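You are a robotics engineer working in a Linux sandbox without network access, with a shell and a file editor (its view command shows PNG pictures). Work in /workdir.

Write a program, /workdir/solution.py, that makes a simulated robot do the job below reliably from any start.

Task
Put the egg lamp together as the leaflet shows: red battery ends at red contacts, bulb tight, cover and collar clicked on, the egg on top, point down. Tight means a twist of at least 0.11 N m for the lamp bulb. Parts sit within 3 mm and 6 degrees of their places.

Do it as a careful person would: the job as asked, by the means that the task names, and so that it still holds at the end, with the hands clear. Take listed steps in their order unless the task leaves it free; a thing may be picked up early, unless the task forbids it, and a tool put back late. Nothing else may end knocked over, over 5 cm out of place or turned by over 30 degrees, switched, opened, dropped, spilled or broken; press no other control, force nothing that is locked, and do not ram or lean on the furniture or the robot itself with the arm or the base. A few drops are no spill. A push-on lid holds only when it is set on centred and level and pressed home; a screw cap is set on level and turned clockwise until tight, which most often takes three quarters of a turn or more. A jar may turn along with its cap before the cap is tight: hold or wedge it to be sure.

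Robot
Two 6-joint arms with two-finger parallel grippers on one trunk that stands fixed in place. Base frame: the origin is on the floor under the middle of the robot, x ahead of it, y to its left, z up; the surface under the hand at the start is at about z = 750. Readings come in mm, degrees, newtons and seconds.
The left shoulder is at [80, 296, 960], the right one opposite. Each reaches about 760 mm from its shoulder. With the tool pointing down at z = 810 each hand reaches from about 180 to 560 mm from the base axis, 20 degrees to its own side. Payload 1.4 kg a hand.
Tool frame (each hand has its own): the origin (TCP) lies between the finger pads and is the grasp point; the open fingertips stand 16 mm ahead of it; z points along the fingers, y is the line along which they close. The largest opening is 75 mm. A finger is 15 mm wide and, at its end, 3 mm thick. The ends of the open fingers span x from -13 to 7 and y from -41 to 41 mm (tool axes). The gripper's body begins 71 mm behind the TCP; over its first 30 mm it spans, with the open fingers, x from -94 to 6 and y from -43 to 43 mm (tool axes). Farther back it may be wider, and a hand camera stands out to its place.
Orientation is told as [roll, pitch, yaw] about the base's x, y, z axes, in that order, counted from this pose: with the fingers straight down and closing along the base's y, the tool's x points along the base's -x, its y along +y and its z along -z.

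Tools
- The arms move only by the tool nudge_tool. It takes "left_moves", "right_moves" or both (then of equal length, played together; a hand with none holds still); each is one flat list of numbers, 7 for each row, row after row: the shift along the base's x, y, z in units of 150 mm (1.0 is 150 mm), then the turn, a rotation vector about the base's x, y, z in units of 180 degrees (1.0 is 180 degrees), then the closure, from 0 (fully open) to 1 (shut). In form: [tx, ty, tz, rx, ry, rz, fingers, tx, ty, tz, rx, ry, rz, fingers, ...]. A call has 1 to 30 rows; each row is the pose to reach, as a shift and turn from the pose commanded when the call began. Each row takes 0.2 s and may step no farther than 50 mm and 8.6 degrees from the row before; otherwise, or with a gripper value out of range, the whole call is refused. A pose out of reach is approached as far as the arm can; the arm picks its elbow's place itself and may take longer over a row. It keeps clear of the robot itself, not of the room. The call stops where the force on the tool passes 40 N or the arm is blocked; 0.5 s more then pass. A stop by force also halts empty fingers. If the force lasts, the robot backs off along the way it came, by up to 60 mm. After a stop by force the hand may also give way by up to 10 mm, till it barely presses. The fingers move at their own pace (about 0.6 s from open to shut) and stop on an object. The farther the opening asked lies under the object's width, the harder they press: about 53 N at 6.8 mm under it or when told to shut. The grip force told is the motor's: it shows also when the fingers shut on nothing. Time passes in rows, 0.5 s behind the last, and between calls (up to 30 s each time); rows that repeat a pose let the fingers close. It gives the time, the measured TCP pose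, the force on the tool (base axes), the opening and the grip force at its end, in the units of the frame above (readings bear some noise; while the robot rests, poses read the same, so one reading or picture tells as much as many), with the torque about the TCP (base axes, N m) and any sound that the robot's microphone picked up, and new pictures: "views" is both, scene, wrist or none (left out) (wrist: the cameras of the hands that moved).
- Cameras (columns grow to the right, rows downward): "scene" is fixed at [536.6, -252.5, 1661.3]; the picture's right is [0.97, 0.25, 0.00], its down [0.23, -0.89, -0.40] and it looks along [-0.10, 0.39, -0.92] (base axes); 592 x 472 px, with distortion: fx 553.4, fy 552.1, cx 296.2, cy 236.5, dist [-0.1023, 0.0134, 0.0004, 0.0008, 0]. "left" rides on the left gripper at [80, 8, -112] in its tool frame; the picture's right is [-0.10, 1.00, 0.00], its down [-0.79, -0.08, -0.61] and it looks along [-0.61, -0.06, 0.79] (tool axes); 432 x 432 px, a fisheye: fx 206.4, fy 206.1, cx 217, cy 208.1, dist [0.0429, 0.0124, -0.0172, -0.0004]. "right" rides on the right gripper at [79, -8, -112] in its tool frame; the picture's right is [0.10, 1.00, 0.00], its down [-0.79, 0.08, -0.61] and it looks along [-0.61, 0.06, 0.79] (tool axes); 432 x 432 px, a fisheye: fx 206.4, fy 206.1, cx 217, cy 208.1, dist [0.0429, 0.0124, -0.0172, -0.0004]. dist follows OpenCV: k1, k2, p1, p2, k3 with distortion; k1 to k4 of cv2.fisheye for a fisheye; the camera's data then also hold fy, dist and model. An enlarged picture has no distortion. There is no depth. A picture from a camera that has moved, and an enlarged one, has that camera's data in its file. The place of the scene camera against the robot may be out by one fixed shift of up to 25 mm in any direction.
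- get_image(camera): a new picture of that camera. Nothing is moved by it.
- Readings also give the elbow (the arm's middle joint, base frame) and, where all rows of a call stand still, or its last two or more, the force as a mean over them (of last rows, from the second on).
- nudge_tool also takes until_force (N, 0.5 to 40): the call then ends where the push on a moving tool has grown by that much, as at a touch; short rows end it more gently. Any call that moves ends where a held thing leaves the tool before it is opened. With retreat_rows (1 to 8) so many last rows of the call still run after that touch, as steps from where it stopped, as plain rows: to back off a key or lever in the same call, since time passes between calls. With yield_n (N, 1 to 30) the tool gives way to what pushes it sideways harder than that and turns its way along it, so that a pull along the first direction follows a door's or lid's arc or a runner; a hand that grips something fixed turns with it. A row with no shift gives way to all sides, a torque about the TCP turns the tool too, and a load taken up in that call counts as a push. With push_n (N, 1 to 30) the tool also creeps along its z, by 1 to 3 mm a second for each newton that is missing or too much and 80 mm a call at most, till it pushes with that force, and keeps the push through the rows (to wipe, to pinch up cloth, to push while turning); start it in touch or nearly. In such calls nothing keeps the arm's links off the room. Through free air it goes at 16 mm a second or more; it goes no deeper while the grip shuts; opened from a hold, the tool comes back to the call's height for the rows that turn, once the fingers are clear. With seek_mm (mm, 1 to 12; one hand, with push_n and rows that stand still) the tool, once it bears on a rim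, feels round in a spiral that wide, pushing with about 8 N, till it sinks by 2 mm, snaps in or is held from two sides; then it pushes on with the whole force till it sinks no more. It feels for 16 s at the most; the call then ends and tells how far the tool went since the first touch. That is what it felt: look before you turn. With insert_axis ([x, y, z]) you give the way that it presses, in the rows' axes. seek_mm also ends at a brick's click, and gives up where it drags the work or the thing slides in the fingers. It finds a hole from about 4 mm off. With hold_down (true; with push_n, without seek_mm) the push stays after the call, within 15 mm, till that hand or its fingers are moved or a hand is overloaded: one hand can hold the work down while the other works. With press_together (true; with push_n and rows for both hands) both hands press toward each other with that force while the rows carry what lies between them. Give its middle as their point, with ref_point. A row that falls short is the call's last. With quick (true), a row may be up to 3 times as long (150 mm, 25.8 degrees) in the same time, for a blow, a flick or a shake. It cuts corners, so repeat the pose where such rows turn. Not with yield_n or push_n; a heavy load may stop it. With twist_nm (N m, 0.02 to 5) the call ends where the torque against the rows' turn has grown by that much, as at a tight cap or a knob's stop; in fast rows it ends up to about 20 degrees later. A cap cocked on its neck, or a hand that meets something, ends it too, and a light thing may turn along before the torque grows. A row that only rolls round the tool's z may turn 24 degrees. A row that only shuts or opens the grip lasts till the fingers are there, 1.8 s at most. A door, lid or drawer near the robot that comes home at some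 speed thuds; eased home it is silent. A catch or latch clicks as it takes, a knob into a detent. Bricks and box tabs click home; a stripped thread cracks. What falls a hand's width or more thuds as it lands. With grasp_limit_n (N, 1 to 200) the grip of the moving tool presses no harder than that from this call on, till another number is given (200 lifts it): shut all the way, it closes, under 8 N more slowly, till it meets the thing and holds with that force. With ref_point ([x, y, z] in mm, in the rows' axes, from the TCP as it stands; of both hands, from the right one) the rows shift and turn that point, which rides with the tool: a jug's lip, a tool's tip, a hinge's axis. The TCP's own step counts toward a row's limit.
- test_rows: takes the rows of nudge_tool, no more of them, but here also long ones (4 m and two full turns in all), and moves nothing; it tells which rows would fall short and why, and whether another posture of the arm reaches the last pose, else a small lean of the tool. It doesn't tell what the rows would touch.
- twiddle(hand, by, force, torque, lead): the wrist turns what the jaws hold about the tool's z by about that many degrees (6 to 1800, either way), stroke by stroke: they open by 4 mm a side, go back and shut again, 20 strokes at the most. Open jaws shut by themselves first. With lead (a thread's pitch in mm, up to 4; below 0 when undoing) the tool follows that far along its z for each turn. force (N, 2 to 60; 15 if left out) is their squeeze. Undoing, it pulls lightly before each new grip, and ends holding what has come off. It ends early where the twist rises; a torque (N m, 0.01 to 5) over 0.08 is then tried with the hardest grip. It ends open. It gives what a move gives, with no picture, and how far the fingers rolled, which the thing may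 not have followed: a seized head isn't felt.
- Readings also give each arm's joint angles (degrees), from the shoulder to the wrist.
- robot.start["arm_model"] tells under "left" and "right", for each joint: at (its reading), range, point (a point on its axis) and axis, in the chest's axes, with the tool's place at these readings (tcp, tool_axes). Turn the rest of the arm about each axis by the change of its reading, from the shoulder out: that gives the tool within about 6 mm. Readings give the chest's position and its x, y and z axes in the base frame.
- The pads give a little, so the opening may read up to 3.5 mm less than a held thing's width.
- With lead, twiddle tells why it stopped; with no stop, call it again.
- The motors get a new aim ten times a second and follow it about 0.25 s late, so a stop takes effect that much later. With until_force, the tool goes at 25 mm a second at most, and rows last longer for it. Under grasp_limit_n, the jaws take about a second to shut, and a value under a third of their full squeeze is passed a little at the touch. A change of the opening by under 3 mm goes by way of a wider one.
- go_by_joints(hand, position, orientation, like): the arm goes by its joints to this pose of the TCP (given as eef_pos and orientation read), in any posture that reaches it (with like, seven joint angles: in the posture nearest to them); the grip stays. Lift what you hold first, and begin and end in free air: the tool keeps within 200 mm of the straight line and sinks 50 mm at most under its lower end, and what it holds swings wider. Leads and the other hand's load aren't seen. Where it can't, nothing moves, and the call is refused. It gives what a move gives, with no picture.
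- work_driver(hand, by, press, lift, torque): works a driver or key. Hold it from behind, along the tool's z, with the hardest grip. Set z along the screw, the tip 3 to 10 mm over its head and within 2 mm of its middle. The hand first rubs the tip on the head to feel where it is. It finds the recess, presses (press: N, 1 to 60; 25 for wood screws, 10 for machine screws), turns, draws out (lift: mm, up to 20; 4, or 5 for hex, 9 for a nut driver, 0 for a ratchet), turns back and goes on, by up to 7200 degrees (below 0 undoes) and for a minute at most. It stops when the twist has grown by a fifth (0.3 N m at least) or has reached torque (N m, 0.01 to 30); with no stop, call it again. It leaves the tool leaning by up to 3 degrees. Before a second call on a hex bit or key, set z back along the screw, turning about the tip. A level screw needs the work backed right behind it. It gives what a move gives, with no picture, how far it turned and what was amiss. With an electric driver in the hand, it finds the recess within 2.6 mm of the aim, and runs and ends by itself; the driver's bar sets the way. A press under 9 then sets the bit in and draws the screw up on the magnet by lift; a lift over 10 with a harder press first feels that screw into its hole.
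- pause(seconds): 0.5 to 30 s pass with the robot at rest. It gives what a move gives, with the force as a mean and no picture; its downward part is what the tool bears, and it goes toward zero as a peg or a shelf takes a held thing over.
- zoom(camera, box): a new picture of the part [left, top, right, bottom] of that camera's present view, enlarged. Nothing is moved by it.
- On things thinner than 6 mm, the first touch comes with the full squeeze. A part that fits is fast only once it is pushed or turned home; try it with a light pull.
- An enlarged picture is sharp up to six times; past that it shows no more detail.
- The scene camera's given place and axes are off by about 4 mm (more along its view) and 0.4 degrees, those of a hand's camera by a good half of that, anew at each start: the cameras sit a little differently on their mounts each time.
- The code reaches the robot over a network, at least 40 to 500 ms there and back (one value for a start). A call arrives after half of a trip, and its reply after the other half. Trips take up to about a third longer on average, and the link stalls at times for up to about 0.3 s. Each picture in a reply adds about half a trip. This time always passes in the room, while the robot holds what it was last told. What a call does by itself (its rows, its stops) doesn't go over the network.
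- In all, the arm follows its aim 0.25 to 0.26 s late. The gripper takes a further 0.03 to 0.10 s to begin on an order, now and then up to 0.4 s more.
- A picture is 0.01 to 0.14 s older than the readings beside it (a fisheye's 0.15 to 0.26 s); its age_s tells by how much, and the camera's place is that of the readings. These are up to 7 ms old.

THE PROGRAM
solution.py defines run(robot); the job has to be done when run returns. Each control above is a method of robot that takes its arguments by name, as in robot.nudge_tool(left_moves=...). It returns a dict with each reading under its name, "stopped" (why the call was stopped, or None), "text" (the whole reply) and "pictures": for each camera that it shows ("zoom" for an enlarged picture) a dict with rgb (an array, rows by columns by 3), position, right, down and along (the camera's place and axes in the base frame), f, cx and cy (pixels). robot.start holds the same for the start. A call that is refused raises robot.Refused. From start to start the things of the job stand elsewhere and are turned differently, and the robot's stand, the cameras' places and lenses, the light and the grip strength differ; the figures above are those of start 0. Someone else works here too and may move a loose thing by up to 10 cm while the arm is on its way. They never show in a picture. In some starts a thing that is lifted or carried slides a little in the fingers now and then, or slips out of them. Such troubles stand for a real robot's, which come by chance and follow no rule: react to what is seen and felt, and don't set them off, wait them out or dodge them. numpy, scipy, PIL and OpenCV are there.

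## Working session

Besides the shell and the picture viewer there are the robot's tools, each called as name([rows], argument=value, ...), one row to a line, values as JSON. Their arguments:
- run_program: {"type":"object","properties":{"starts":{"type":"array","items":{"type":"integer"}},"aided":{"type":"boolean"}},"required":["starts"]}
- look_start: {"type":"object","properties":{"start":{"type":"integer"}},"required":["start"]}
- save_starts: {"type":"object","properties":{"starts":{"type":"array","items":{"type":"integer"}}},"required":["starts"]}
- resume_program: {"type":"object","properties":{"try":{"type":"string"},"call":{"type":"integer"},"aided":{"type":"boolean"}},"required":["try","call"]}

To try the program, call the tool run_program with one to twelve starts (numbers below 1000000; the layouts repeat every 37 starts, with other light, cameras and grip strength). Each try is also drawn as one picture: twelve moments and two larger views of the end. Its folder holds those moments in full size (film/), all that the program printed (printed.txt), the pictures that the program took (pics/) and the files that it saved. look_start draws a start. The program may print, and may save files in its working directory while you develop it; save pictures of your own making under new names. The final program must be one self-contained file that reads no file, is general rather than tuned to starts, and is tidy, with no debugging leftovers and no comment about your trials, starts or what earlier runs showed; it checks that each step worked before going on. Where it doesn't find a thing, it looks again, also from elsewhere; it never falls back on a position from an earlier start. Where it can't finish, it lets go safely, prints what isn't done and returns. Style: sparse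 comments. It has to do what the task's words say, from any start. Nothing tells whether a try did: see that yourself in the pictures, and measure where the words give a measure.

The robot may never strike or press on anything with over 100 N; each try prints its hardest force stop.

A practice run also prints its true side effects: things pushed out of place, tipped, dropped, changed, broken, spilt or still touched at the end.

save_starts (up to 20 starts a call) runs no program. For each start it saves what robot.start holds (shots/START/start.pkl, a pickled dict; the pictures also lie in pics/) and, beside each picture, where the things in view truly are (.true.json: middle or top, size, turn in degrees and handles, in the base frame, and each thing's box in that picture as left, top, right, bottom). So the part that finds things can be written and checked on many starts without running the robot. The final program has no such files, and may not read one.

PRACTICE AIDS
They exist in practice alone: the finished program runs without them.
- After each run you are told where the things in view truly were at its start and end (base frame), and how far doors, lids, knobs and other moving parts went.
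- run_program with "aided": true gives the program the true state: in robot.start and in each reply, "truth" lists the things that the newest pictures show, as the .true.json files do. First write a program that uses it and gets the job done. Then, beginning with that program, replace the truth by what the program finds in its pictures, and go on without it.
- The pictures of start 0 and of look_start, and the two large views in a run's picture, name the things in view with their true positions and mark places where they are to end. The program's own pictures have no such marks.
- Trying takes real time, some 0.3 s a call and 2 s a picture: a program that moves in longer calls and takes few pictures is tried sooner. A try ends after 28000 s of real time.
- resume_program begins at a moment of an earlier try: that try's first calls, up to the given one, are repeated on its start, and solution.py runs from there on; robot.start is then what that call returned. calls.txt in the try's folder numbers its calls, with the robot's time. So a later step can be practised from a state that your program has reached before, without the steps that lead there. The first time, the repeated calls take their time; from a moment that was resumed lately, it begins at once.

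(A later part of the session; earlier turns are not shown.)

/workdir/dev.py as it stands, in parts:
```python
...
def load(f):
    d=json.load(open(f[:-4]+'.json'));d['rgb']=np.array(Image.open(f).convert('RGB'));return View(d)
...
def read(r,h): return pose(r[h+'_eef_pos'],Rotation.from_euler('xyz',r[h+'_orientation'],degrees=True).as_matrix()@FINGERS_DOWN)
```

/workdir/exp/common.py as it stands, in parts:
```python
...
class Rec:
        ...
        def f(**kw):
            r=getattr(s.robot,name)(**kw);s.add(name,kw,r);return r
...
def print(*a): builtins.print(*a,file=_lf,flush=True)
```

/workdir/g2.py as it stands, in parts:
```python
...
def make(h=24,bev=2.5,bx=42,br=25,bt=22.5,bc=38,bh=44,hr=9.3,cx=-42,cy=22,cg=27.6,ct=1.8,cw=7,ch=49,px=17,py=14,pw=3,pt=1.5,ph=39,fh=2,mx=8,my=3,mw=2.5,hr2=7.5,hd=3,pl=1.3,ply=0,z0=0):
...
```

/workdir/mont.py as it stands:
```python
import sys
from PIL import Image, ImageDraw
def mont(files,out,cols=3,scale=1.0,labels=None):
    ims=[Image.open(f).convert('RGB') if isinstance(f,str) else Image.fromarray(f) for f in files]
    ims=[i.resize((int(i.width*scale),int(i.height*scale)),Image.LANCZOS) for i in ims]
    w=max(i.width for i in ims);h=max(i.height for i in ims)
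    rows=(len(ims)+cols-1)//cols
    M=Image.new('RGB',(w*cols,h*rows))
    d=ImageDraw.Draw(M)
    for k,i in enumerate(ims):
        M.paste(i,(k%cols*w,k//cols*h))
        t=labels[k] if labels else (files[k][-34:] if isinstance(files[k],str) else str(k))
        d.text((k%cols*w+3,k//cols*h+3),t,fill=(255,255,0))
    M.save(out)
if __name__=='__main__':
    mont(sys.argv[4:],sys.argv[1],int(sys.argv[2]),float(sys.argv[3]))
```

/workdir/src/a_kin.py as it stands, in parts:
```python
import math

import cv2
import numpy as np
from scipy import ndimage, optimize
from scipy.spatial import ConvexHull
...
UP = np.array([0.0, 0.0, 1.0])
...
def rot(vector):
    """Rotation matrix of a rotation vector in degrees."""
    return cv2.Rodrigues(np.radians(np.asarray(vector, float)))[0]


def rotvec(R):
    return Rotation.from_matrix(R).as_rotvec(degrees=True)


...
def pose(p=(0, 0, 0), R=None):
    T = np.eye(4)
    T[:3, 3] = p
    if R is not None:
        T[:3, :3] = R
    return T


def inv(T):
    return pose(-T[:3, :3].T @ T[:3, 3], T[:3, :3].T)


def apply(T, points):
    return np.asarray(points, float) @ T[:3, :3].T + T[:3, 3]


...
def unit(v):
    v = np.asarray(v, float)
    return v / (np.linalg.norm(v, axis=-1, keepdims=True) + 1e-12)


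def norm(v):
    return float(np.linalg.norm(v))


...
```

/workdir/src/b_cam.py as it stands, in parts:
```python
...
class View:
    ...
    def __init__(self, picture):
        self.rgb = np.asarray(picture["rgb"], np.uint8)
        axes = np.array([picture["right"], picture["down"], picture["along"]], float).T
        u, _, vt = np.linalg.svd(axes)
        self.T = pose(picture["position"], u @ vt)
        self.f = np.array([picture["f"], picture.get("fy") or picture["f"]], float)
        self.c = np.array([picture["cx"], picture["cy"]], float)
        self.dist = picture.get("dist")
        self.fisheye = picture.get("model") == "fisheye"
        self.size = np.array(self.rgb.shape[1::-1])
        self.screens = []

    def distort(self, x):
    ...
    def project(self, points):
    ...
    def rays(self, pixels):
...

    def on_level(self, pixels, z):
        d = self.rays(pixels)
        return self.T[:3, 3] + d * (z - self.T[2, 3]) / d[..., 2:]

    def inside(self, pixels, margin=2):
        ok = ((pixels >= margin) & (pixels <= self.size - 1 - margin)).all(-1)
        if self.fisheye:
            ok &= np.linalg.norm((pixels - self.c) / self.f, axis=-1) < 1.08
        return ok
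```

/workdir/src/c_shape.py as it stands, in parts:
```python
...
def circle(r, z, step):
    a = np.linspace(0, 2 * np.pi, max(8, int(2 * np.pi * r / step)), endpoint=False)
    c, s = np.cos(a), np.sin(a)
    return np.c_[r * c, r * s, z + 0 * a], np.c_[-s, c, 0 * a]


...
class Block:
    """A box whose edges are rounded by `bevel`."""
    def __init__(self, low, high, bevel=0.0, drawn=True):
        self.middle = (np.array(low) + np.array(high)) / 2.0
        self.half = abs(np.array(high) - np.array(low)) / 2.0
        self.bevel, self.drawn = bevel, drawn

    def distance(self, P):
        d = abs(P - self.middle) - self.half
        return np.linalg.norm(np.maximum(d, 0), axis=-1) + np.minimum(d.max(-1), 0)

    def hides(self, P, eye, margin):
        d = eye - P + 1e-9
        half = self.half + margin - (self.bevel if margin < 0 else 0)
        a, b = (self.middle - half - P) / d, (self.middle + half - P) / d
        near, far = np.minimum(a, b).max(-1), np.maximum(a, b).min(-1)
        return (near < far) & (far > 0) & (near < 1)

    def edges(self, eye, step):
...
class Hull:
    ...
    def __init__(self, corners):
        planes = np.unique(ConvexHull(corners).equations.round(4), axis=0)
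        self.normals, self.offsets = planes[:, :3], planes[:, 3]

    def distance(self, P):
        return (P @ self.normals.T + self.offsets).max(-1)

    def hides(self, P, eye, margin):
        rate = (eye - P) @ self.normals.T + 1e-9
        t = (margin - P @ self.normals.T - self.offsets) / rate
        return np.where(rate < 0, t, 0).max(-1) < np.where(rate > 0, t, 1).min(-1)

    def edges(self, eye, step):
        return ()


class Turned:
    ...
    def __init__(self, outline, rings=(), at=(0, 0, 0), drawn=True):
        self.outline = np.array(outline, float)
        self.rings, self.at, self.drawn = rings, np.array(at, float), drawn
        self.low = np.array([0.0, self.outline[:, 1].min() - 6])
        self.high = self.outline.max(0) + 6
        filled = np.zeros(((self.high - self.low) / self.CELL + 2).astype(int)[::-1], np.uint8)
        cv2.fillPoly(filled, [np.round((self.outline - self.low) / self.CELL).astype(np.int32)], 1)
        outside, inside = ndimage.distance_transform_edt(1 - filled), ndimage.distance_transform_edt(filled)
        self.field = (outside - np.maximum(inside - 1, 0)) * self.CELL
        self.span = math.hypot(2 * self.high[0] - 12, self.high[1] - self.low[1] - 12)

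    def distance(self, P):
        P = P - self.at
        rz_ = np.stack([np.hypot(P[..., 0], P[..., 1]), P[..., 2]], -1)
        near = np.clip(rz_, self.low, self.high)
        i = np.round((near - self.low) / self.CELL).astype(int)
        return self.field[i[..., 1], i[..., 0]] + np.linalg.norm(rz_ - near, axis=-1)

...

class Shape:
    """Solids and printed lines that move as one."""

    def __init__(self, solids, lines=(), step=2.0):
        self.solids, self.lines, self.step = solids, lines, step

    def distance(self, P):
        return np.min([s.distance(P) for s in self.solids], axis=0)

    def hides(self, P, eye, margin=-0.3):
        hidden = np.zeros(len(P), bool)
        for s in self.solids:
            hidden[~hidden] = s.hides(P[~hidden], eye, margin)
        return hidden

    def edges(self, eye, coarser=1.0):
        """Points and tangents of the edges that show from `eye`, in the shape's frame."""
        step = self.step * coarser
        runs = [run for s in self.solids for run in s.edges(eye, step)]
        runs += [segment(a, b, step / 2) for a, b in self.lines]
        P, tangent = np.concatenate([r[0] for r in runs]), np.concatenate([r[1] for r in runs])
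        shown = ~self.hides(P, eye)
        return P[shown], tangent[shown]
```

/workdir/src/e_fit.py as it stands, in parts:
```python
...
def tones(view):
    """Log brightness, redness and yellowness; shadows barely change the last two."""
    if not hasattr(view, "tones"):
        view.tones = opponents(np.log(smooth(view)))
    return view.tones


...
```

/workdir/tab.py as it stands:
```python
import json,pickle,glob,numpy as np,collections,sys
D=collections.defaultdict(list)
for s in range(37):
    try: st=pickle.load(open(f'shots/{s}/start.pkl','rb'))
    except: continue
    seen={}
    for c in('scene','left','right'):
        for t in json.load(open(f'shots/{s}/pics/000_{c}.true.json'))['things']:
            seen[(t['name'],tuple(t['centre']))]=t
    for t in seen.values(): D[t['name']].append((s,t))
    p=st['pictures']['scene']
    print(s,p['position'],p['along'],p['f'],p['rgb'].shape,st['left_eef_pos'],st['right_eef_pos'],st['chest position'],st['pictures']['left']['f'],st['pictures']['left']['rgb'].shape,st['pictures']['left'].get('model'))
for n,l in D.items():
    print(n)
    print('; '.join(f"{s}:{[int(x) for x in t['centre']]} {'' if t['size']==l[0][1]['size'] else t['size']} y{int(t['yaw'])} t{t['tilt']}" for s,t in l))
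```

```bash
cd /workdir; cat > c1.py <<'E'
from dev import *
import collections
R=collections.defaultdict(list)
for s in range(20):
    for c in('scene','left','right'):
        v=load(f'shots/{s}/pics/000_{c}.png');t=tones(v);ok=(t[...,0]>np.percentile(t[...,0],60));wb=np.median(t[ok],0);R['wb',c=='scene'].append(wb);t=t-wb
        for th in json.load(open(f'shots/{s}/pics/000_{c}.true.json'))['things']:
            k=th['name'].split()[-1];b=np.clip(th['box'],0,None);x=t[b[1]:b[3],b[0]:b[2]].reshape(-1,3)
            if len(x)<60:continue
            key={'base':-x[:,1],'board':x[:,1]+x[:,2],'collar':x[:,1],'battery':x[:,1],'lens':x[:,2]-x[:,1]}.get(k)
            if key is None:continue
            o=np.argsort(-key);lo,hi={'base':(.1,.3),'board':(.1,.3),'collar':(.1,.35),'battery':(.02,.08),'lens':(.05,.2)}[k]
            R[k,c=='scene'].append(np.median(x[o[int(lo*len(o)):int(hi*len(o))+1]],0))
for k,v in sorted(R.items()): print(k,len(v),*np.percentile(v,[0,10,50,90,100],axis=0).T)
E
OMP_NUM_THREADS=1 python3 c1.py; cat runs/007_start0/pics/$(ls runs/007_start0/pics | grep zoom.json | head -1); grep -o "w [0-9.]* [0-9.]*" runs/007_start0/out.txt | sed -n 12,15p;  grep -o "w [0-9.]* [0-9.]*" runs/007_start3/out.txt | sed -n 12,15p; python3 - <<'E'
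import pickle
L=pickle.load(open('/workdir/runs/006_start0/log.pkl','rb'))
print(L[-3][2]['text']);print([k for k in L[-3][2]])
print([l[2]['stopped'] for l in L if l[2].get('stopped')])
E
```

```text
{"position": [251.3, 392.9, 1014.5], "right": [-0.0901, 0.9959, -0.0063], "down": [0.7994, 0.0761, 0.5961], "along": [0.5941, 0.0487, -0.803], "f": 591.4, "cx": 205.9, "cy": 226.1, "age_s": 0.253}w 75.3 0.1
w 45.1 0.0
w 26.3 0.1
w 0.3 40.2
w 75.0 0.1
w 45.1 0.0
w 26.1 0.0
w 0.2 44.6
clock: 15.9
left_eef_pos: [229.6, 429.7, 979.6]
left_orientation: [0.2, 0.2, 30.5]
left_wrist_force: [-1.0, -0.5, -0.2]
left_wrist_torque: [-0.01, 0.0, -0.01]
left_width: 75.3
left_gripper_force: 0.1
left_joint angles: [-36.1, -3.1, 0.0, 107.7, 75.6, 90.3, -5.6]
left_elbow: [66.2, 301.9, 1223.3]
right_eef_pos: [537.7, -87.2, 774.2]
right_orientation: [5.1, -31.8, 23.1]
right_wrist_force: [4.6, 10.3, 8.7]
right_wrist_torque: [0.07, -0.13, 0.02]
right_width: 0.2
right_gripper_force: 37.7
right_joint angles: [22.3, 49.1, 0.0, 86.2, 13.0, 84.4, -0.7]
right_elbow: [265.1, -216.2, 1132.0]
right joints allow a turn about the tool's z of: [120.0, -120.0]
chest position: [-0.0, 0.2, 960.1]
chest axes: [[1.0, 0.0, 0.0001], [0.0, 1.0, -0.0002], [-0.0001, 0.0002, 1.0]]
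['stopped', 'text', 'clock', 'left_eef_pos', 'left_orientation', 'left_wrist_force', 'left_wrist_torque', 'left_width', 'left_gripper_force', 'left_joint angles', 'left_elbow', 'right_eef_pos', 'right_orientation', 'right_wrist_force', 'right_wrist_torque', 'right_width', 'right_gripper_force', 'right_joint angles', 'right_elbow', "right joints allow a turn about the tool's z of", 'chest position', 'chest axes', 'truth', 'pictures']
["stopped in row 15 (right hand): the force on the tool changed by as much as was asked; the commanded pose now lies on the row's line, as far along as the tool got"]Traceback (most recent call last):
  File "/workdir/c1.py", line 8, in <module>
    k=th['name'].split()[-1];b=np.clip(th['box'],0,None);x=t[b[1]:b[3],b[0]:b[2]].reshape(-1,3)
                                       ~~^^^^^^^
KeyError: 'box'
```

```bash
cd /workdir; sed -i "s/            k=th\['name'\]/            if 'box' not in th:continue\n            k=th['name']/" c1.py; OMP_NUM_THREADS=1 python3 c1.py; python3 tab.py | head -20 | cut -c1-150
```

```text
('base', False) 35 [-1.3  -0.85 -0.59 -0.44 -0.29] [-0.78 -0.76 -0.7  -0.52 -0.03] [-0.16 -0.13 -0.12 -0.08 -0.01]
('base', True) 20 [-0.76 -0.53 -0.4  -0.26 -0.16] [-0.78 -0.65 -0.46 -0.39 -0.33] [-0.17 -0.14 -0.12 -0.1  -0.09]
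('battery', False) 80 [-0.89 -0.57 -0.45 -0.32 -0.25] [1.22 1.32 1.5  1.61 1.74] [-0.01  0.04  0.09  0.13  0.18]
('battery', True) 40 [-1.03 -0.77 -0.62 -0.5  -0.45] [1.31 1.4  1.62 1.88 2.01] [0.01 0.06 0.12 0.2  0.23]
('board', False) 40 [-0.14 -0.11 -0.03  0.04  0.14] [0.26 0.27 0.28 0.3  0.31] [0.32 0.34 0.37 0.41 0.43]
('board', True) 20 [-0.22 -0.18 -0.15 -0.06 -0.02] [0.25 0.26 0.29 0.32 0.36] [0.28 0.32 0.39 0.45 0.46]
('collar', False) 33 [-0.95 -0.65 -0.49 -0.37 -0.21] [0.9  1.05 1.38 1.41 1.47] [0.06 0.07 0.09 0.12 0.16]
('collar', True) 20 [-1.12 -0.48 -0.4  -0.34 -0.27] [1.31 1.33 1.38 1.41 1.5 ] [0.04 0.08 0.11 0.13 0.25]
('lens', False) 39 [-1.02 -0.87 -0.58 -0.24 -0.06] [0.21 0.3  0.48 0.67 0.7 ] [0.77 0.97 1.32 1.76 2.18]
('lens', True) 20 [-1.12 -0.94 -0.05  0.17  0.29] [0.07 0.1  0.26 0.46 0.71] [0.19 0.61 0.95 1.21 2.03]
('wb', False) 40 [4.72 4.79 4.88 4.96 5.  ] [0.02 0.04 0.08 0.13 0.18] [0.1  0.15 0.18 0.22 0.28]
('wb', True) 20 [4.66 4.8  4.91 5.01 5.12] [-0.    0.03  0.06  0.1   0.15] [0.09 0.15 0.18 0.22 0.23]
0 [ 536.6 -252.5 1661.3] [-0.0981  0.3865 -0.9171] 553.4 (472, 592, 3) [312.5, 243.2, 1000.2] [263.1, -73.8, 979.1] [0.1, 0.0, 960.1] 206.4 (432, 432,
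1 [ 713.7 -605.  1305.3] [-0.327   0.7813 -0.5316] 532.2 (472, 592, 3) [343.7, 242.2, 978.8] [258.0, -88.7, 1006.6] [-0.2, 0.0, 960.0] 206.4 (432, 432
2 [ 458.4 -128.2 1738.5] [ 0.0482  0.124  -0.9911] 440.6 (472, 592, 3) [293.2, 161.7, 1031.0] [263.8, -73.2, 979.1] [-0.0, 0.2, 960.1] 206.4 (432, 432
3 [ 573.6 -222.5 1656. ] [-0.1232  0.3571 -0.9259] 516.7 (472, 592, 3) [345.3, 276.2, 979.4] [269.8, -30.6, 979.6] [0.1, 0.0, 959.9] 206.4 (432, 432, 
4 [ 537.1 -189.7 1692.9] [-0.0133  0.2563 -0.9665] 400.0 (472, 592, 3) [279.9, 184.0, 1029.6] [267.3, -58.3, 978.9] [0.1, -0.1, 960.0] 206.4 (432, 432
5 [ 350.8 -170.3 1686.8] [ 0.1099  0.3011 -0.9472] 492.6 (472, 592, 3) [301.6, 143.1, 979.2] [315.5, -110.5, 979.1] [0.1, 0.2, 960.0] 206.4 (432, 432,
6 [ 310.8  -24.4 1712.1] [ 0.1537  0.0201 -0.9879] 426.6 (472, 592, 3) [325.6, 222.9, 979.2] [270.6, -43.9, 979.0] [-0.0, 0.0, 960.0] 206.4 (432, 432,
7 [ 216.4  101.2 1704.5] [ 0.2741 -0.0736 -0.9589] 439.6 (472, 592, 3) [330.0, 217.1, 979.2] [262.7, -77.6, 978.9] [-0.0, 0.1, 960.0] 206.4 (432, 432,
8 [ 339.    -5.6 1726.2] [ 0.1407  0.0682 -0.9877] 407.5 (472, 592, 3) [338.7, 204.8, 979.1] [314.0, -116.7, 979.1] [-0.1, -0.1, 960.0] 206.4 (432, 43
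9 [ 247.1 -217.6 1762.8] [ 0.2304  0.3253 -0.9171] 573.8 (472, 592, 3) [281.5, 181.3, 1019.6] [283.9, -426.7, 977.5] [0.1, 0.1, 959.9] 206.4 (432, 432
10 [ 325.   -67.  1686.7] [ 0.2151  0.0657 -0.9744] 435.0 (472, 592, 3) [340.4, 200.2, 979.1] [312.3, -120.0, 979.3] [-0.1, -0.0, 959.9] 206.4 (432, 4
11 [ 419.3 -163.9 1700.3] [ 0.0448  0.1807 -0.9825] 446.3 (472, 592, 3) [293.8, 161.5, 1023.5] [296.3, -151.8, 1016.1] [0.1, -0.1, 959.9] 206.4 (432, 
12 [ 805.7 -555.9 1846.9] [-0.2332  0.5261 -0.8178] 573.8 (472, 592, 3) [306.7, 248.1, 1013.2] [263.6, -72.3, 1021.4] [0.1, -0.1, 960.0] 206.4 (432, 4
13 [ 432.1    8.5 1708. ] [ 0.033   0.1138 -0.993 ] 430.8 (472, 592, 3) [267.5, 291.8, 978.7] [273.1, -11.8, 979.6] [-0.2, -0.2, 960.1] 206.4 (432, 43
14 [ 559.6 -219.3 1698.7] [ 0.0336  0.2729 -0.9615] 419.9 (472, 592, 3) [295.2, 155.9, 979.0] [268.1, -56.6, 978.9] [0.1, 0.0, 960.2] 206.4 (432, 432,
15 [ 236.8  -56.4 1701.8] [ 0.266   0.0243 -0.9637] 473.4 (472, 592, 3) [276.6, 189.6, 1018.1] [313.4, -119.2, 979.1] [0.0, 0.0, 960.0] 206.4 (432, 43
16 [ 457.6  -43.9 1716.2] [-0.0153  0.177  -0.9841] 464.1 (472, 592, 3) [328.5, 273.7, 979.0] [273.4, -24.9, 979.1] [-0.0, 0.1, 960.0] 206.4 (432, 432
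17 [ 301.4  -58.7 1717.4] [ 0.1823  0.0847 -0.9796] 432.0 (472, 592, 3) [333.9, 210.9, 979.2] [263.0, -73.9, 979.0] [0.1, -0.0, 959.9] 206.4 (432, 432
18 [ 334.6 -109.3 1697.6] [ 0.0759  0.1971 -0.9774] 491.5 (472, 592, 3) [320.1, 231.2, 979.4] [262.1, -74.4, 979.5] [0.1, -0.1, 959.9] 206.4 (432, 432
19 [ 204.3 -247.3 2023.6] [ 0.1863  0.2696 -0.9448] 573.8 (472, 592, 3) [295.8, 157.9, 1021.5] [269.1, -54.8, 979.0] [-0.1, -0.1, 960.1] 206.4 (432, 4Exception ignored on flushing sys.stdout:
BrokenPipeError: [Errno 32] Broken pipe
```

```bash
cd /workdir; python3 - <<'E'
import re
s=open('src/c_shape.py').read()
a=s.index('class Shape:')
s=s[:a]+'''class Shape:
    """Solids and printed lines that move as one; `paints` are colours with points that show them."""

    def __init__(self, solids, lines=(), step=2.0, paints=()):
        self.solids, self.lines, self.step, self.paints = solids, lines, step, paints
        self.skin = np.concatenate([s.skin() for s in solids] or lines)
        self.bounds = Block(self.skin.min(0), self.skin.max(0))

'''+s[s.index('    def distance(self, P):\n        return np.min([s.dist'):]
s=s.replace('''        self.bevel, self.drawn = bevel, drawn

''','''        self.bevel, self.drawn = bevel, drawn

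    def skin(self):
        ticks = [np.linspace(-1, 1, 2 + int(h / 6)) for h in self.half]
        P = np.stack(np.meshgrid(*ticks), -1).reshape(-1, 3)
        return self.middle + self.half * P[abs(P).max(1) == 1]

''')
s=s.replace('''        self.normals, self.offsets = planes[:, :3], planes[:, 3]

''','''        self.corners, self.normals, self.offsets = np.array(corners, float), planes[:, :3], planes[:, 3]

    def skin(self):
        one_end, other_end = np.split(self.corners, 2)
        return np.linspace(one_end, other_end, 7).reshape(-1, 3)

''')
s=s.replace('''self.high[1] - self.low[1] - 12)

''','''self.high[1] - self.low[1] - 12)

    def skin(self):
        runs = zip(self.outline, np.roll(self.outline, -1, 0))
        profile = np.concatenate([np.linspace(a, b, 1 + int(norm(b - a) / 10), endpoint=False) for a, b in runs])
        return np.concatenate([circle(r, z, 8)[0] for r, z in profile[::1 + len(profile) // 40]]) + self.at

''')
open('src/c_shape.py','w').write(s)
E
cat > src/e_fit.py <<'E'


# ---------------------------------------------------------------- fitting shapes to pictures

def sample(image, pixels):
    p = np.asarray(pixels, np.float32)
    flat = p.reshape(-1, 2)
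    pad = -len(flat) % 256
    grid = np.r_[flat, np.zeros((pad, 2), np.float32)].reshape(-1, 256, 2)
    out = cv2.remap(image, grid, None, cv2.INTER_LINEAR, borderMode=cv2.BORDER_REPLICATE)
    return out.reshape(len(flat) + pad, -1)[:len(flat)].reshape(p.shape[:-1] + image.shape[2:])


def kept(make):
    """Compute a map of a view only once."""
    def get(view, *args):
        if (make, args) not in view.maps:
            view.maps[make, args] = make(view, *args).astype(np.float32)
        return view.maps[make, args]
    return get


def opponents(rgb):
    r, g, b = rgb[..., 0], rgb[..., 1], rgb[..., 2]
    return np.stack([(r + g + b) / 3, 1.6 * (r - g), 1.6 * (g - b)], -1)


def ramp(x, low, high):
    return np.clip((x - low) / (high - low), 0, 1)


@kept
def smooth(view):
    return cv2.GaussianBlur(view.rgb.astype(np.float32), (0, 0), 0.7) + 10.0


@kept
def tones(view):
    """Log brightness, redness and yellowness; shadows barely change the last two."""
    return opponents(np.log(smooth(view)))


@kept
def open_part(view):
    """Where the picture shows the room and not the camera's own hand."""
    pixels = np.stack(np.meshgrid(*(np.arange(1.5, n, 4) for n in view.size)), -1)
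    far = view.T[:3, 3] + 1500 * view.rays(pixels.reshape(-1, 2))
    mask = showing(view, far, view.screens).reshape(pixels.shape[:2]).astype(np.uint8)
    return cv2.resize(cv2.erode(mask, None), tuple(view.size), interpolation=cv2.INTER_NEAREST)


@kept
def colour(view, name):
    a, b = tones(view)[..., 1] - 0.07, tones(view)[..., 2] - 0.18
    share = {"teal": lambda: ramp(-a, 0.12, 0.3),
             "red": lambda: ramp(a - b, 0.45, 0.8),
             "brass": lambda: ramp(b - a, 0.2, 0.4),
             "wood": lambda: ramp(np.minimum(a, b), 0.1, 0.2),
             "plain": lambda: 1 - ramp(np.hypot(a, b), 0.2, 0.4)}[name]()
    return np.dstack([share * open_part(view), open_part(view)])


@kept
def grain(view, blur):
    """Edge direction as a doubled angle, of length 0 to 1 by the edge's strength."""
    gx, gy = (cv2.Sobel(tones(view), cv2.CV_32F, i, 1 - i, scale=0.125) for i in (1, 0))
    xx, xy, yy = (gx * gx).sum(-1), (gx * gy).sum(-1), (gy * gy).sum(-1)
    field = np.dstack([xx - yy, 2 * xy]) * (open_part(view) / (xx + yy + 0.03 ** 2))[..., None]
    return np.dstack([cv2.GaussianBlur(field, (0, 0), blur), open_part(view)])


def showing(view, P, screens):
    """Which points lie in the picture and behind none of the screens (shape, pose)."""
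    ok = view.inside(view.project(P), 3) & ((P - view.T[:3, 3]) @ view.T[:3, 2] > 10)
    for shape, T in screens:
        local, eye = apply(inv(T), P), apply(inv(T), view.T[:3, 3])
        near = ok & shape.bounds.hides(local, eye, 1.0)
        if near.any():
            ok[near] = ~shape.hides(local[near], eye, 1.0)
    return ok


def outline(view, shape, T, screens=()):
    P, tangent = shape.edges(apply(inv(T), view.T[:3, 3]))
    ok = showing(view, apply(T, P), list(screens) + view.screens)
    return P[ok], tangent[ok]


def normals(view, T, P, tangent):
    u = view.project(apply(T, P))
    t = unit(view.project(apply(T, P + 0.2 * tangent)) - u)
    return u, np.stack([-t[..., 1], t[..., 0]], -1)


def edge_offsets(view, u, n, sigma):
    """For each point: how far along its normal the nearest clear edge lies, and how surely."""
    reach = math.ceil(2.5 * sigma + 2)
    d = np.arange(-reach, reach + 0.01, 0.5)
    t = np.c_[n[:, 1], -n[:, 0]]
    lines = u[:, None, None] + n[:, None, None] * d[:, None] + t[:, None, None] * np.array([-1.5, 0, 1.5])[:, None, None]
    values = sample(smooth(view), lines)
    values = opponents(values / values.mean((1, 2), keepdims=True))
    across = (np.gradient(values.mean(1), 0.5, axis=1) ** 2).sum(-1)
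    along = (((values[:, 2] - values[:, 0]) / 3) ** 2).sum(-1)
    g = ndimage.gaussian_filter1d(np.sqrt(np.maximum(across - 2 * along, 0)), 1.0, axis=1)
    before, here, after = g[:, :-2], g[:, 1:-1], g[:, 2:]
    peak = (here >= before) & (here > after)
    at = d[1:-1] + 0.25 * (after - before) / np.maximum(2 * here - before - after, 1e-9) * peak
    clear = here ** 2 / (here ** 2 + 0.02 ** 2) * peak * np.exp(-0.5 * (at / sigma) ** 2)
    best = np.argmax(clear * np.sqrt(here), axis=1)[:, None]
    return np.take_along_axis(at, best, 1)[:, 0], np.take_along_axis(clear, best, 1)[:, 0]


def spread(shift, turn, axes=np.eye(3)):
    """Covariance of a pose known within so many mm and degrees along the given axes."""
    sd = np.r_[np.broadcast_to(shift, 3), np.broadcast_to(turn, 3)].astype(float)
    A = np.kron(np.eye(2), axes)
    return A @ np.diag(sd ** 2) @ A.T


def difference(T, T0):
    return np.r_[T[:3, 3] - T0[:3, 3], rotvec(T[:3, :3] @ T0[:3, :3].T)]


def stepped(T, x):
    return pose(T[:3, 3] + x[:3], rot(x[3:]) @ T[:3, :3])


Fit = namedtuple("Fit", "score T information")


def refine(views, shape, T, doubt, slack, screens=(), expected=None):
    """Draw the shape's outline onto the pictures' edges, from about `slack` mm away."""
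    expected = T if expected is None else expected
    prior = np.linalg.inv(doubt)
    widest = min(14.0, max(2.0, slack * np.mean([v.scale(T[:3, 3]) for v in views])))
    for sigma in np.geomspace(widest, 1.0, 2 + int(2 * math.log(widest))):
        shown = [(v,) + outline(v, shape, T, screens) for v in views]
        for _ in range(3):
            H, pull, sure = np.zeros((6, 6)), np.zeros(6), []
            for view, P, tangent in (s for s in shown if len(s[1]) > 5):
                u, n = normals(view, T, P, tangent)
                offset, weight = edge_offsets(view, u, n, sigma)
                W = apply(T, P)
                J = ((view.project(W[:, None] + 0.1 * np.eye(3)) - u[:, None]) * n[:, None]).sum(-1) * 10
                J = np.c_[J, np.cross(W - T[:3, 3], J) * math.pi / 180]
                H += J.T @ (J * weight[:, None]) / 4
                pull += J.T @ (weight * offset) / 4
                sure.extend(weight)
            T = stepped(T, np.linalg.solve(H + prior, pull - prior @ difference(T, expected)))
    return Fit(float(np.sum(sure)) / max(len(sure), 30), T, H)


def paint_match(views, shape, R, places):
    """How well the shape's colours show, turned by R at each of the places."""
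    match = np.ones(len(places))
    for name, points in shape.paints:
        P = places[:, None] + np.asarray(points, float) @ R.T
        total = sum(sample(colour(v, name), v.project(P)).mean(1) for v in views)
        match = np.minimum(match, total[:, 0] / np.maximum(total[:, 1], 0.3))
    return match


def edge_match(views, shape, R, places, step):
    """How well the shape's outline meets edges, turned by R at each of the places."""
    total, seen = np.zeros((2, len(places)))
    tiles = np.floor((places[:, :2] - places[:, :2].min(0)) / 110) @ [1, 100]
    for view in views:
        field = grain(view, max(1, round(0.6 * step * view.scale(places.mean(0)))))
        for tile in np.unique(tiles):
            these = tiles == tile
            T = pose(places[these].mean(0), R)
            P, tangent = shape.edges(apply(inv(T), view.T[:3, 3]), 3.0)
            n = normals(view, T, P, tangent)[1]
            values = sample(field, view.project(places[these, None] + P @ R.T))
            total[these] += (values[..., :2] * np.c_[n[:, 0] ** 2 - n[:, 1] ** 2, 2 * n[:, 0] * n[:, 1]]).sum(-1).mean(1)
            seen[these] += values[..., 2].mean(1)
    return total / (seen + 0.25 * len(views))


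def likely_poses(views, shape, turns, places, step, count):
    """The best few poses among the places (x, y and the ground's z) and turns (rotation, height)."""
    paint = np.array([paint_match(views, shape, R, places + UP * height) for R, height in turns])
    scores = np.full(paint.shape, -1.0)
    for i, (R, height) in enumerate(turns):
        these = paint[i] >= max(0.6 * paint.max(), 0.1)
        if these.any():
            scores[i, these] = paint[i, these] * edge_match(views, shape, R, places[these] + UP * height, step)
    poses = []
    while len(poses) < count and scores.max() > 0:
        i, j = np.unravel_index(scores.argmax(), scores.shape)
        poses.append(pose(places[j] + UP * turns[i][1], turns[i][0]))
        alike = np.array([np.trace(R.T @ turns[i][0]) > 2.6 for R, _ in turns])
        scores[np.ix_(alike, np.linalg.norm(places - places[j], axis=1) < 2.5 * step)] = -1
    return poses


def best_fit(views, shape, guesses, doubt, slack, screens=(), expected=None, enough=0.75):
    best = Fit(0.0, None, None)
    for T in guesses:
        fit = refine(views, shape, T, doubt, slack, screens, expected)
        best = fit if fit.score > best.score else best
        if best.score > enough:
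            break
    return best


def lattice(middle, reach, step):
    g = np.arange(-math.ceil(reach / step), math.ceil(reach / step) + 1) * step
    P = np.stack(np.meshgrid(g, g, [0.0]), -1).reshape(-1, 3)
    return np.asarray(middle, float) + P[np.linalg.norm(P, axis=1) <= reach + 0.5 * step]
E
python3 - <<'E'
s=open('/workdir/src/b_cam.py').read()
s=s.replace("        self.screens = []\n","        self.screens, self.maps = [], {}\n")
s=s.replace("    def on_level(self",'''    def scale(self, point):
        """Pixels per mm at a point."""
        return self.f[0] / norm(point - self.T[:3, 3])

    def on_level(self''')
open('/workdir/src/b_cam.py','w').write(s)
s=open('/workdir/src/a_kin.py').read()
s=s.replace("import math\n","import math\nfrom collections import namedtuple\nfrom functools import lru_cache\n").replace("from scipy import ndimage, optimize","from scipy import linalg, ndimage")
open('/workdir/src/a_kin.py','w').write(s)
E
grep -h -o '"name": "kitchen[^}]*}' shots/*/pics/*.true.json | head -5; grep -h -o '"name": "[^"]*"' shots/*/pics/*.true.json | sort | uniq -c; python3 - <<'E'
import pickle
L=pickle.load(open('/workdir/runs/007_start14/log.pkl','rb'))
print({t['name']:t for l in L for t in l[2].get('truth',[])}.keys())
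E
ls runs/007_start14/pics | grep right.png | tr '\n' ' '
```

```text
     60 "name": "battery cover"
    120 "name": "battery"
     60 "name": "egg lamp base"
     30 "name": "egg lamp leaflet"
     60 "name": "lamp bulb"
     60 "name": "lamp chimney"
     60 "name": "lamp parts board"
     60 "name": "lens"
     60 "name": "rubber collar"
     60 "name": "white duck egg"
dict_keys(['egg lamp base', 'battery', 'lamp chimney', 'lens', 'white duck egg', 'battery cover', 'lamp bulb', 'rubber collar', 'lamp parts board', 'egg lamp leaflet', 'timer dial', 'boiled egg', 'kitchen scale', 'kitchen scale tare button', 'wide aluminium pot'])
000_right.png 030_right.png 031_right.png 033_right.png 034_right.png 036_right.png 037_right.png 039_right.png 040_right.png 042_right.png 043_right.png 045_right.png 046_right.png 048_right.png 049_right.png 051_right.png 054_right.png 056_right.png 058_right.png 061_right.png 
```

```bash
cd /workdir; python3 - <<'E'
import pickle
for s in (0,3,14):
  L=pickle.load(open(f'/workdir/runs/007_start{s}/log.pkl','rb'))
  d={t['name']:t for l in L for t in l[2].get('truth',[])}
  for k in('kitchen scale','timer dial','egg lamp leaflet'):print(s,{a:b for a,b in d[k].items() if a!='box'})
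E
python3 mont.py tmp/a.png 3 1 runs/007_start{0,3,14}/pics/054_right.png $(for s in 0 3 14; do ls runs/007_start$s/pics/*scene.png | tail -1; done) 2>&1 | tail -1 || true; ls runs/007_start{0,3}/pics | grep right.png | tr '\n' ' '
```

```text
0 {'name': 'kitchen scale', 'centre': [707.0, -240.0, 759.0], 'size': [170.0, 220.0, 18.0], 'yaw': -45.0, 'tilt': 0, 'foot_top_z': [750.0, 768.0]}
0 {'name': 'timer dial', 'centre': [834.0, 14.0, 798.0], 'moves': 'turns', 'axis': [0.0, 0.0, -1.0], 'pivot': [834.0, 14.0, 789.0], 'now': 0.0, 'shut_open': [0.0, 355.0]}
0 {'name': 'egg lamp leaflet', 'centre': [723.0, 276.0, 883.0], 'size': [420.0, 193.0, 265.0], 'yaw': -48.0, 'tilt': 0, 'foot_top_z': [750.0, 1015.0]}
3 {'name': 'kitchen scale', 'centre': [743.0, -205.0, 759.0], 'size': [170.0, 220.0, 18.0], 'yaw': -45.0, 'tilt': 0, 'foot_top_z': [750.0, 768.0]}
3 {'name': 'timer dial', 'centre': [870.0, 50.0, 798.0], 'moves': 'turns', 'axis': [0.0, 0.0, -1.0], 'pivot': [870.0, 50.0, 789.0], 'now': 0.0, 'shut_open': [0.0, 355.0]}
3 {'name': 'egg lamp leaflet', 'centre': [722.0, 320.0, 883.0], 'size': [420.0, 193.0, 265.0], 'yaw': -45.0, 'tilt': 0, 'foot_top_z': [750.0, 1015.0]}
14 {'name': 'kitchen scale', 'centre': [778.0, -240.0, 759.0], 'size': [170.0, 220.0, 18.0], 'yaw': -45.0, 'tilt': 0, 'foot_top_z': [750.0, 768.0]}
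14 {'name': 'timer dial', 'centre': [905.0, 14.0, 798.0], 'moves': 'turns', 'axis': [0.0, 0.0, -1.0], 'pivot': [905.0, 14.0, 789.0], 'now': 0.0, 'shut_open': [0.0, 355.0]}
14 {'name': 'egg lamp leaflet', 'centre': [771.0, 284.0, 883.0], 'size': [420.0, 193.0, 265.0], 'yaw': -40.0, 'tilt': 0, 'foot_top_z': [750.0, 1015.0]}
FileNotFoundError: [Errno 2] No such file or directory: 'runs/007_start0/pics/054_right.png'
000_right.png 030_right.png 032_right.png 033_right.png 035_right.png 036_right.png 038_right.png 039_right.png 041_right.png 042_right.png 044_right.png 045_right.png 047_right.png 048_right.png 050_right.png 052_right.png 055_right.png 057_right.png 059_right.png 062_right.png 000_right.png 030_right.png 032_right.png 033_right.png 035_right.png 036_right.png 038_right.png 039_right.png 041_right.png 042_right.png 044_right.png 045_right.png 047_right.png 048_right.png 050_right.png 052_right.png 055_right.png 057_right.png 059_right.png 062_right.png 
```

```bash
cd /workdir; python3 mont.py tmp/a.png 3 1 runs/007_start{0,3}/pics/055_right.png runs/007_start14/pics/054_right.png $(for s in 0 3 14; do ls runs/007_start$s/pics/*scene.png | tail -1; done)
```

```text
(no output)
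```

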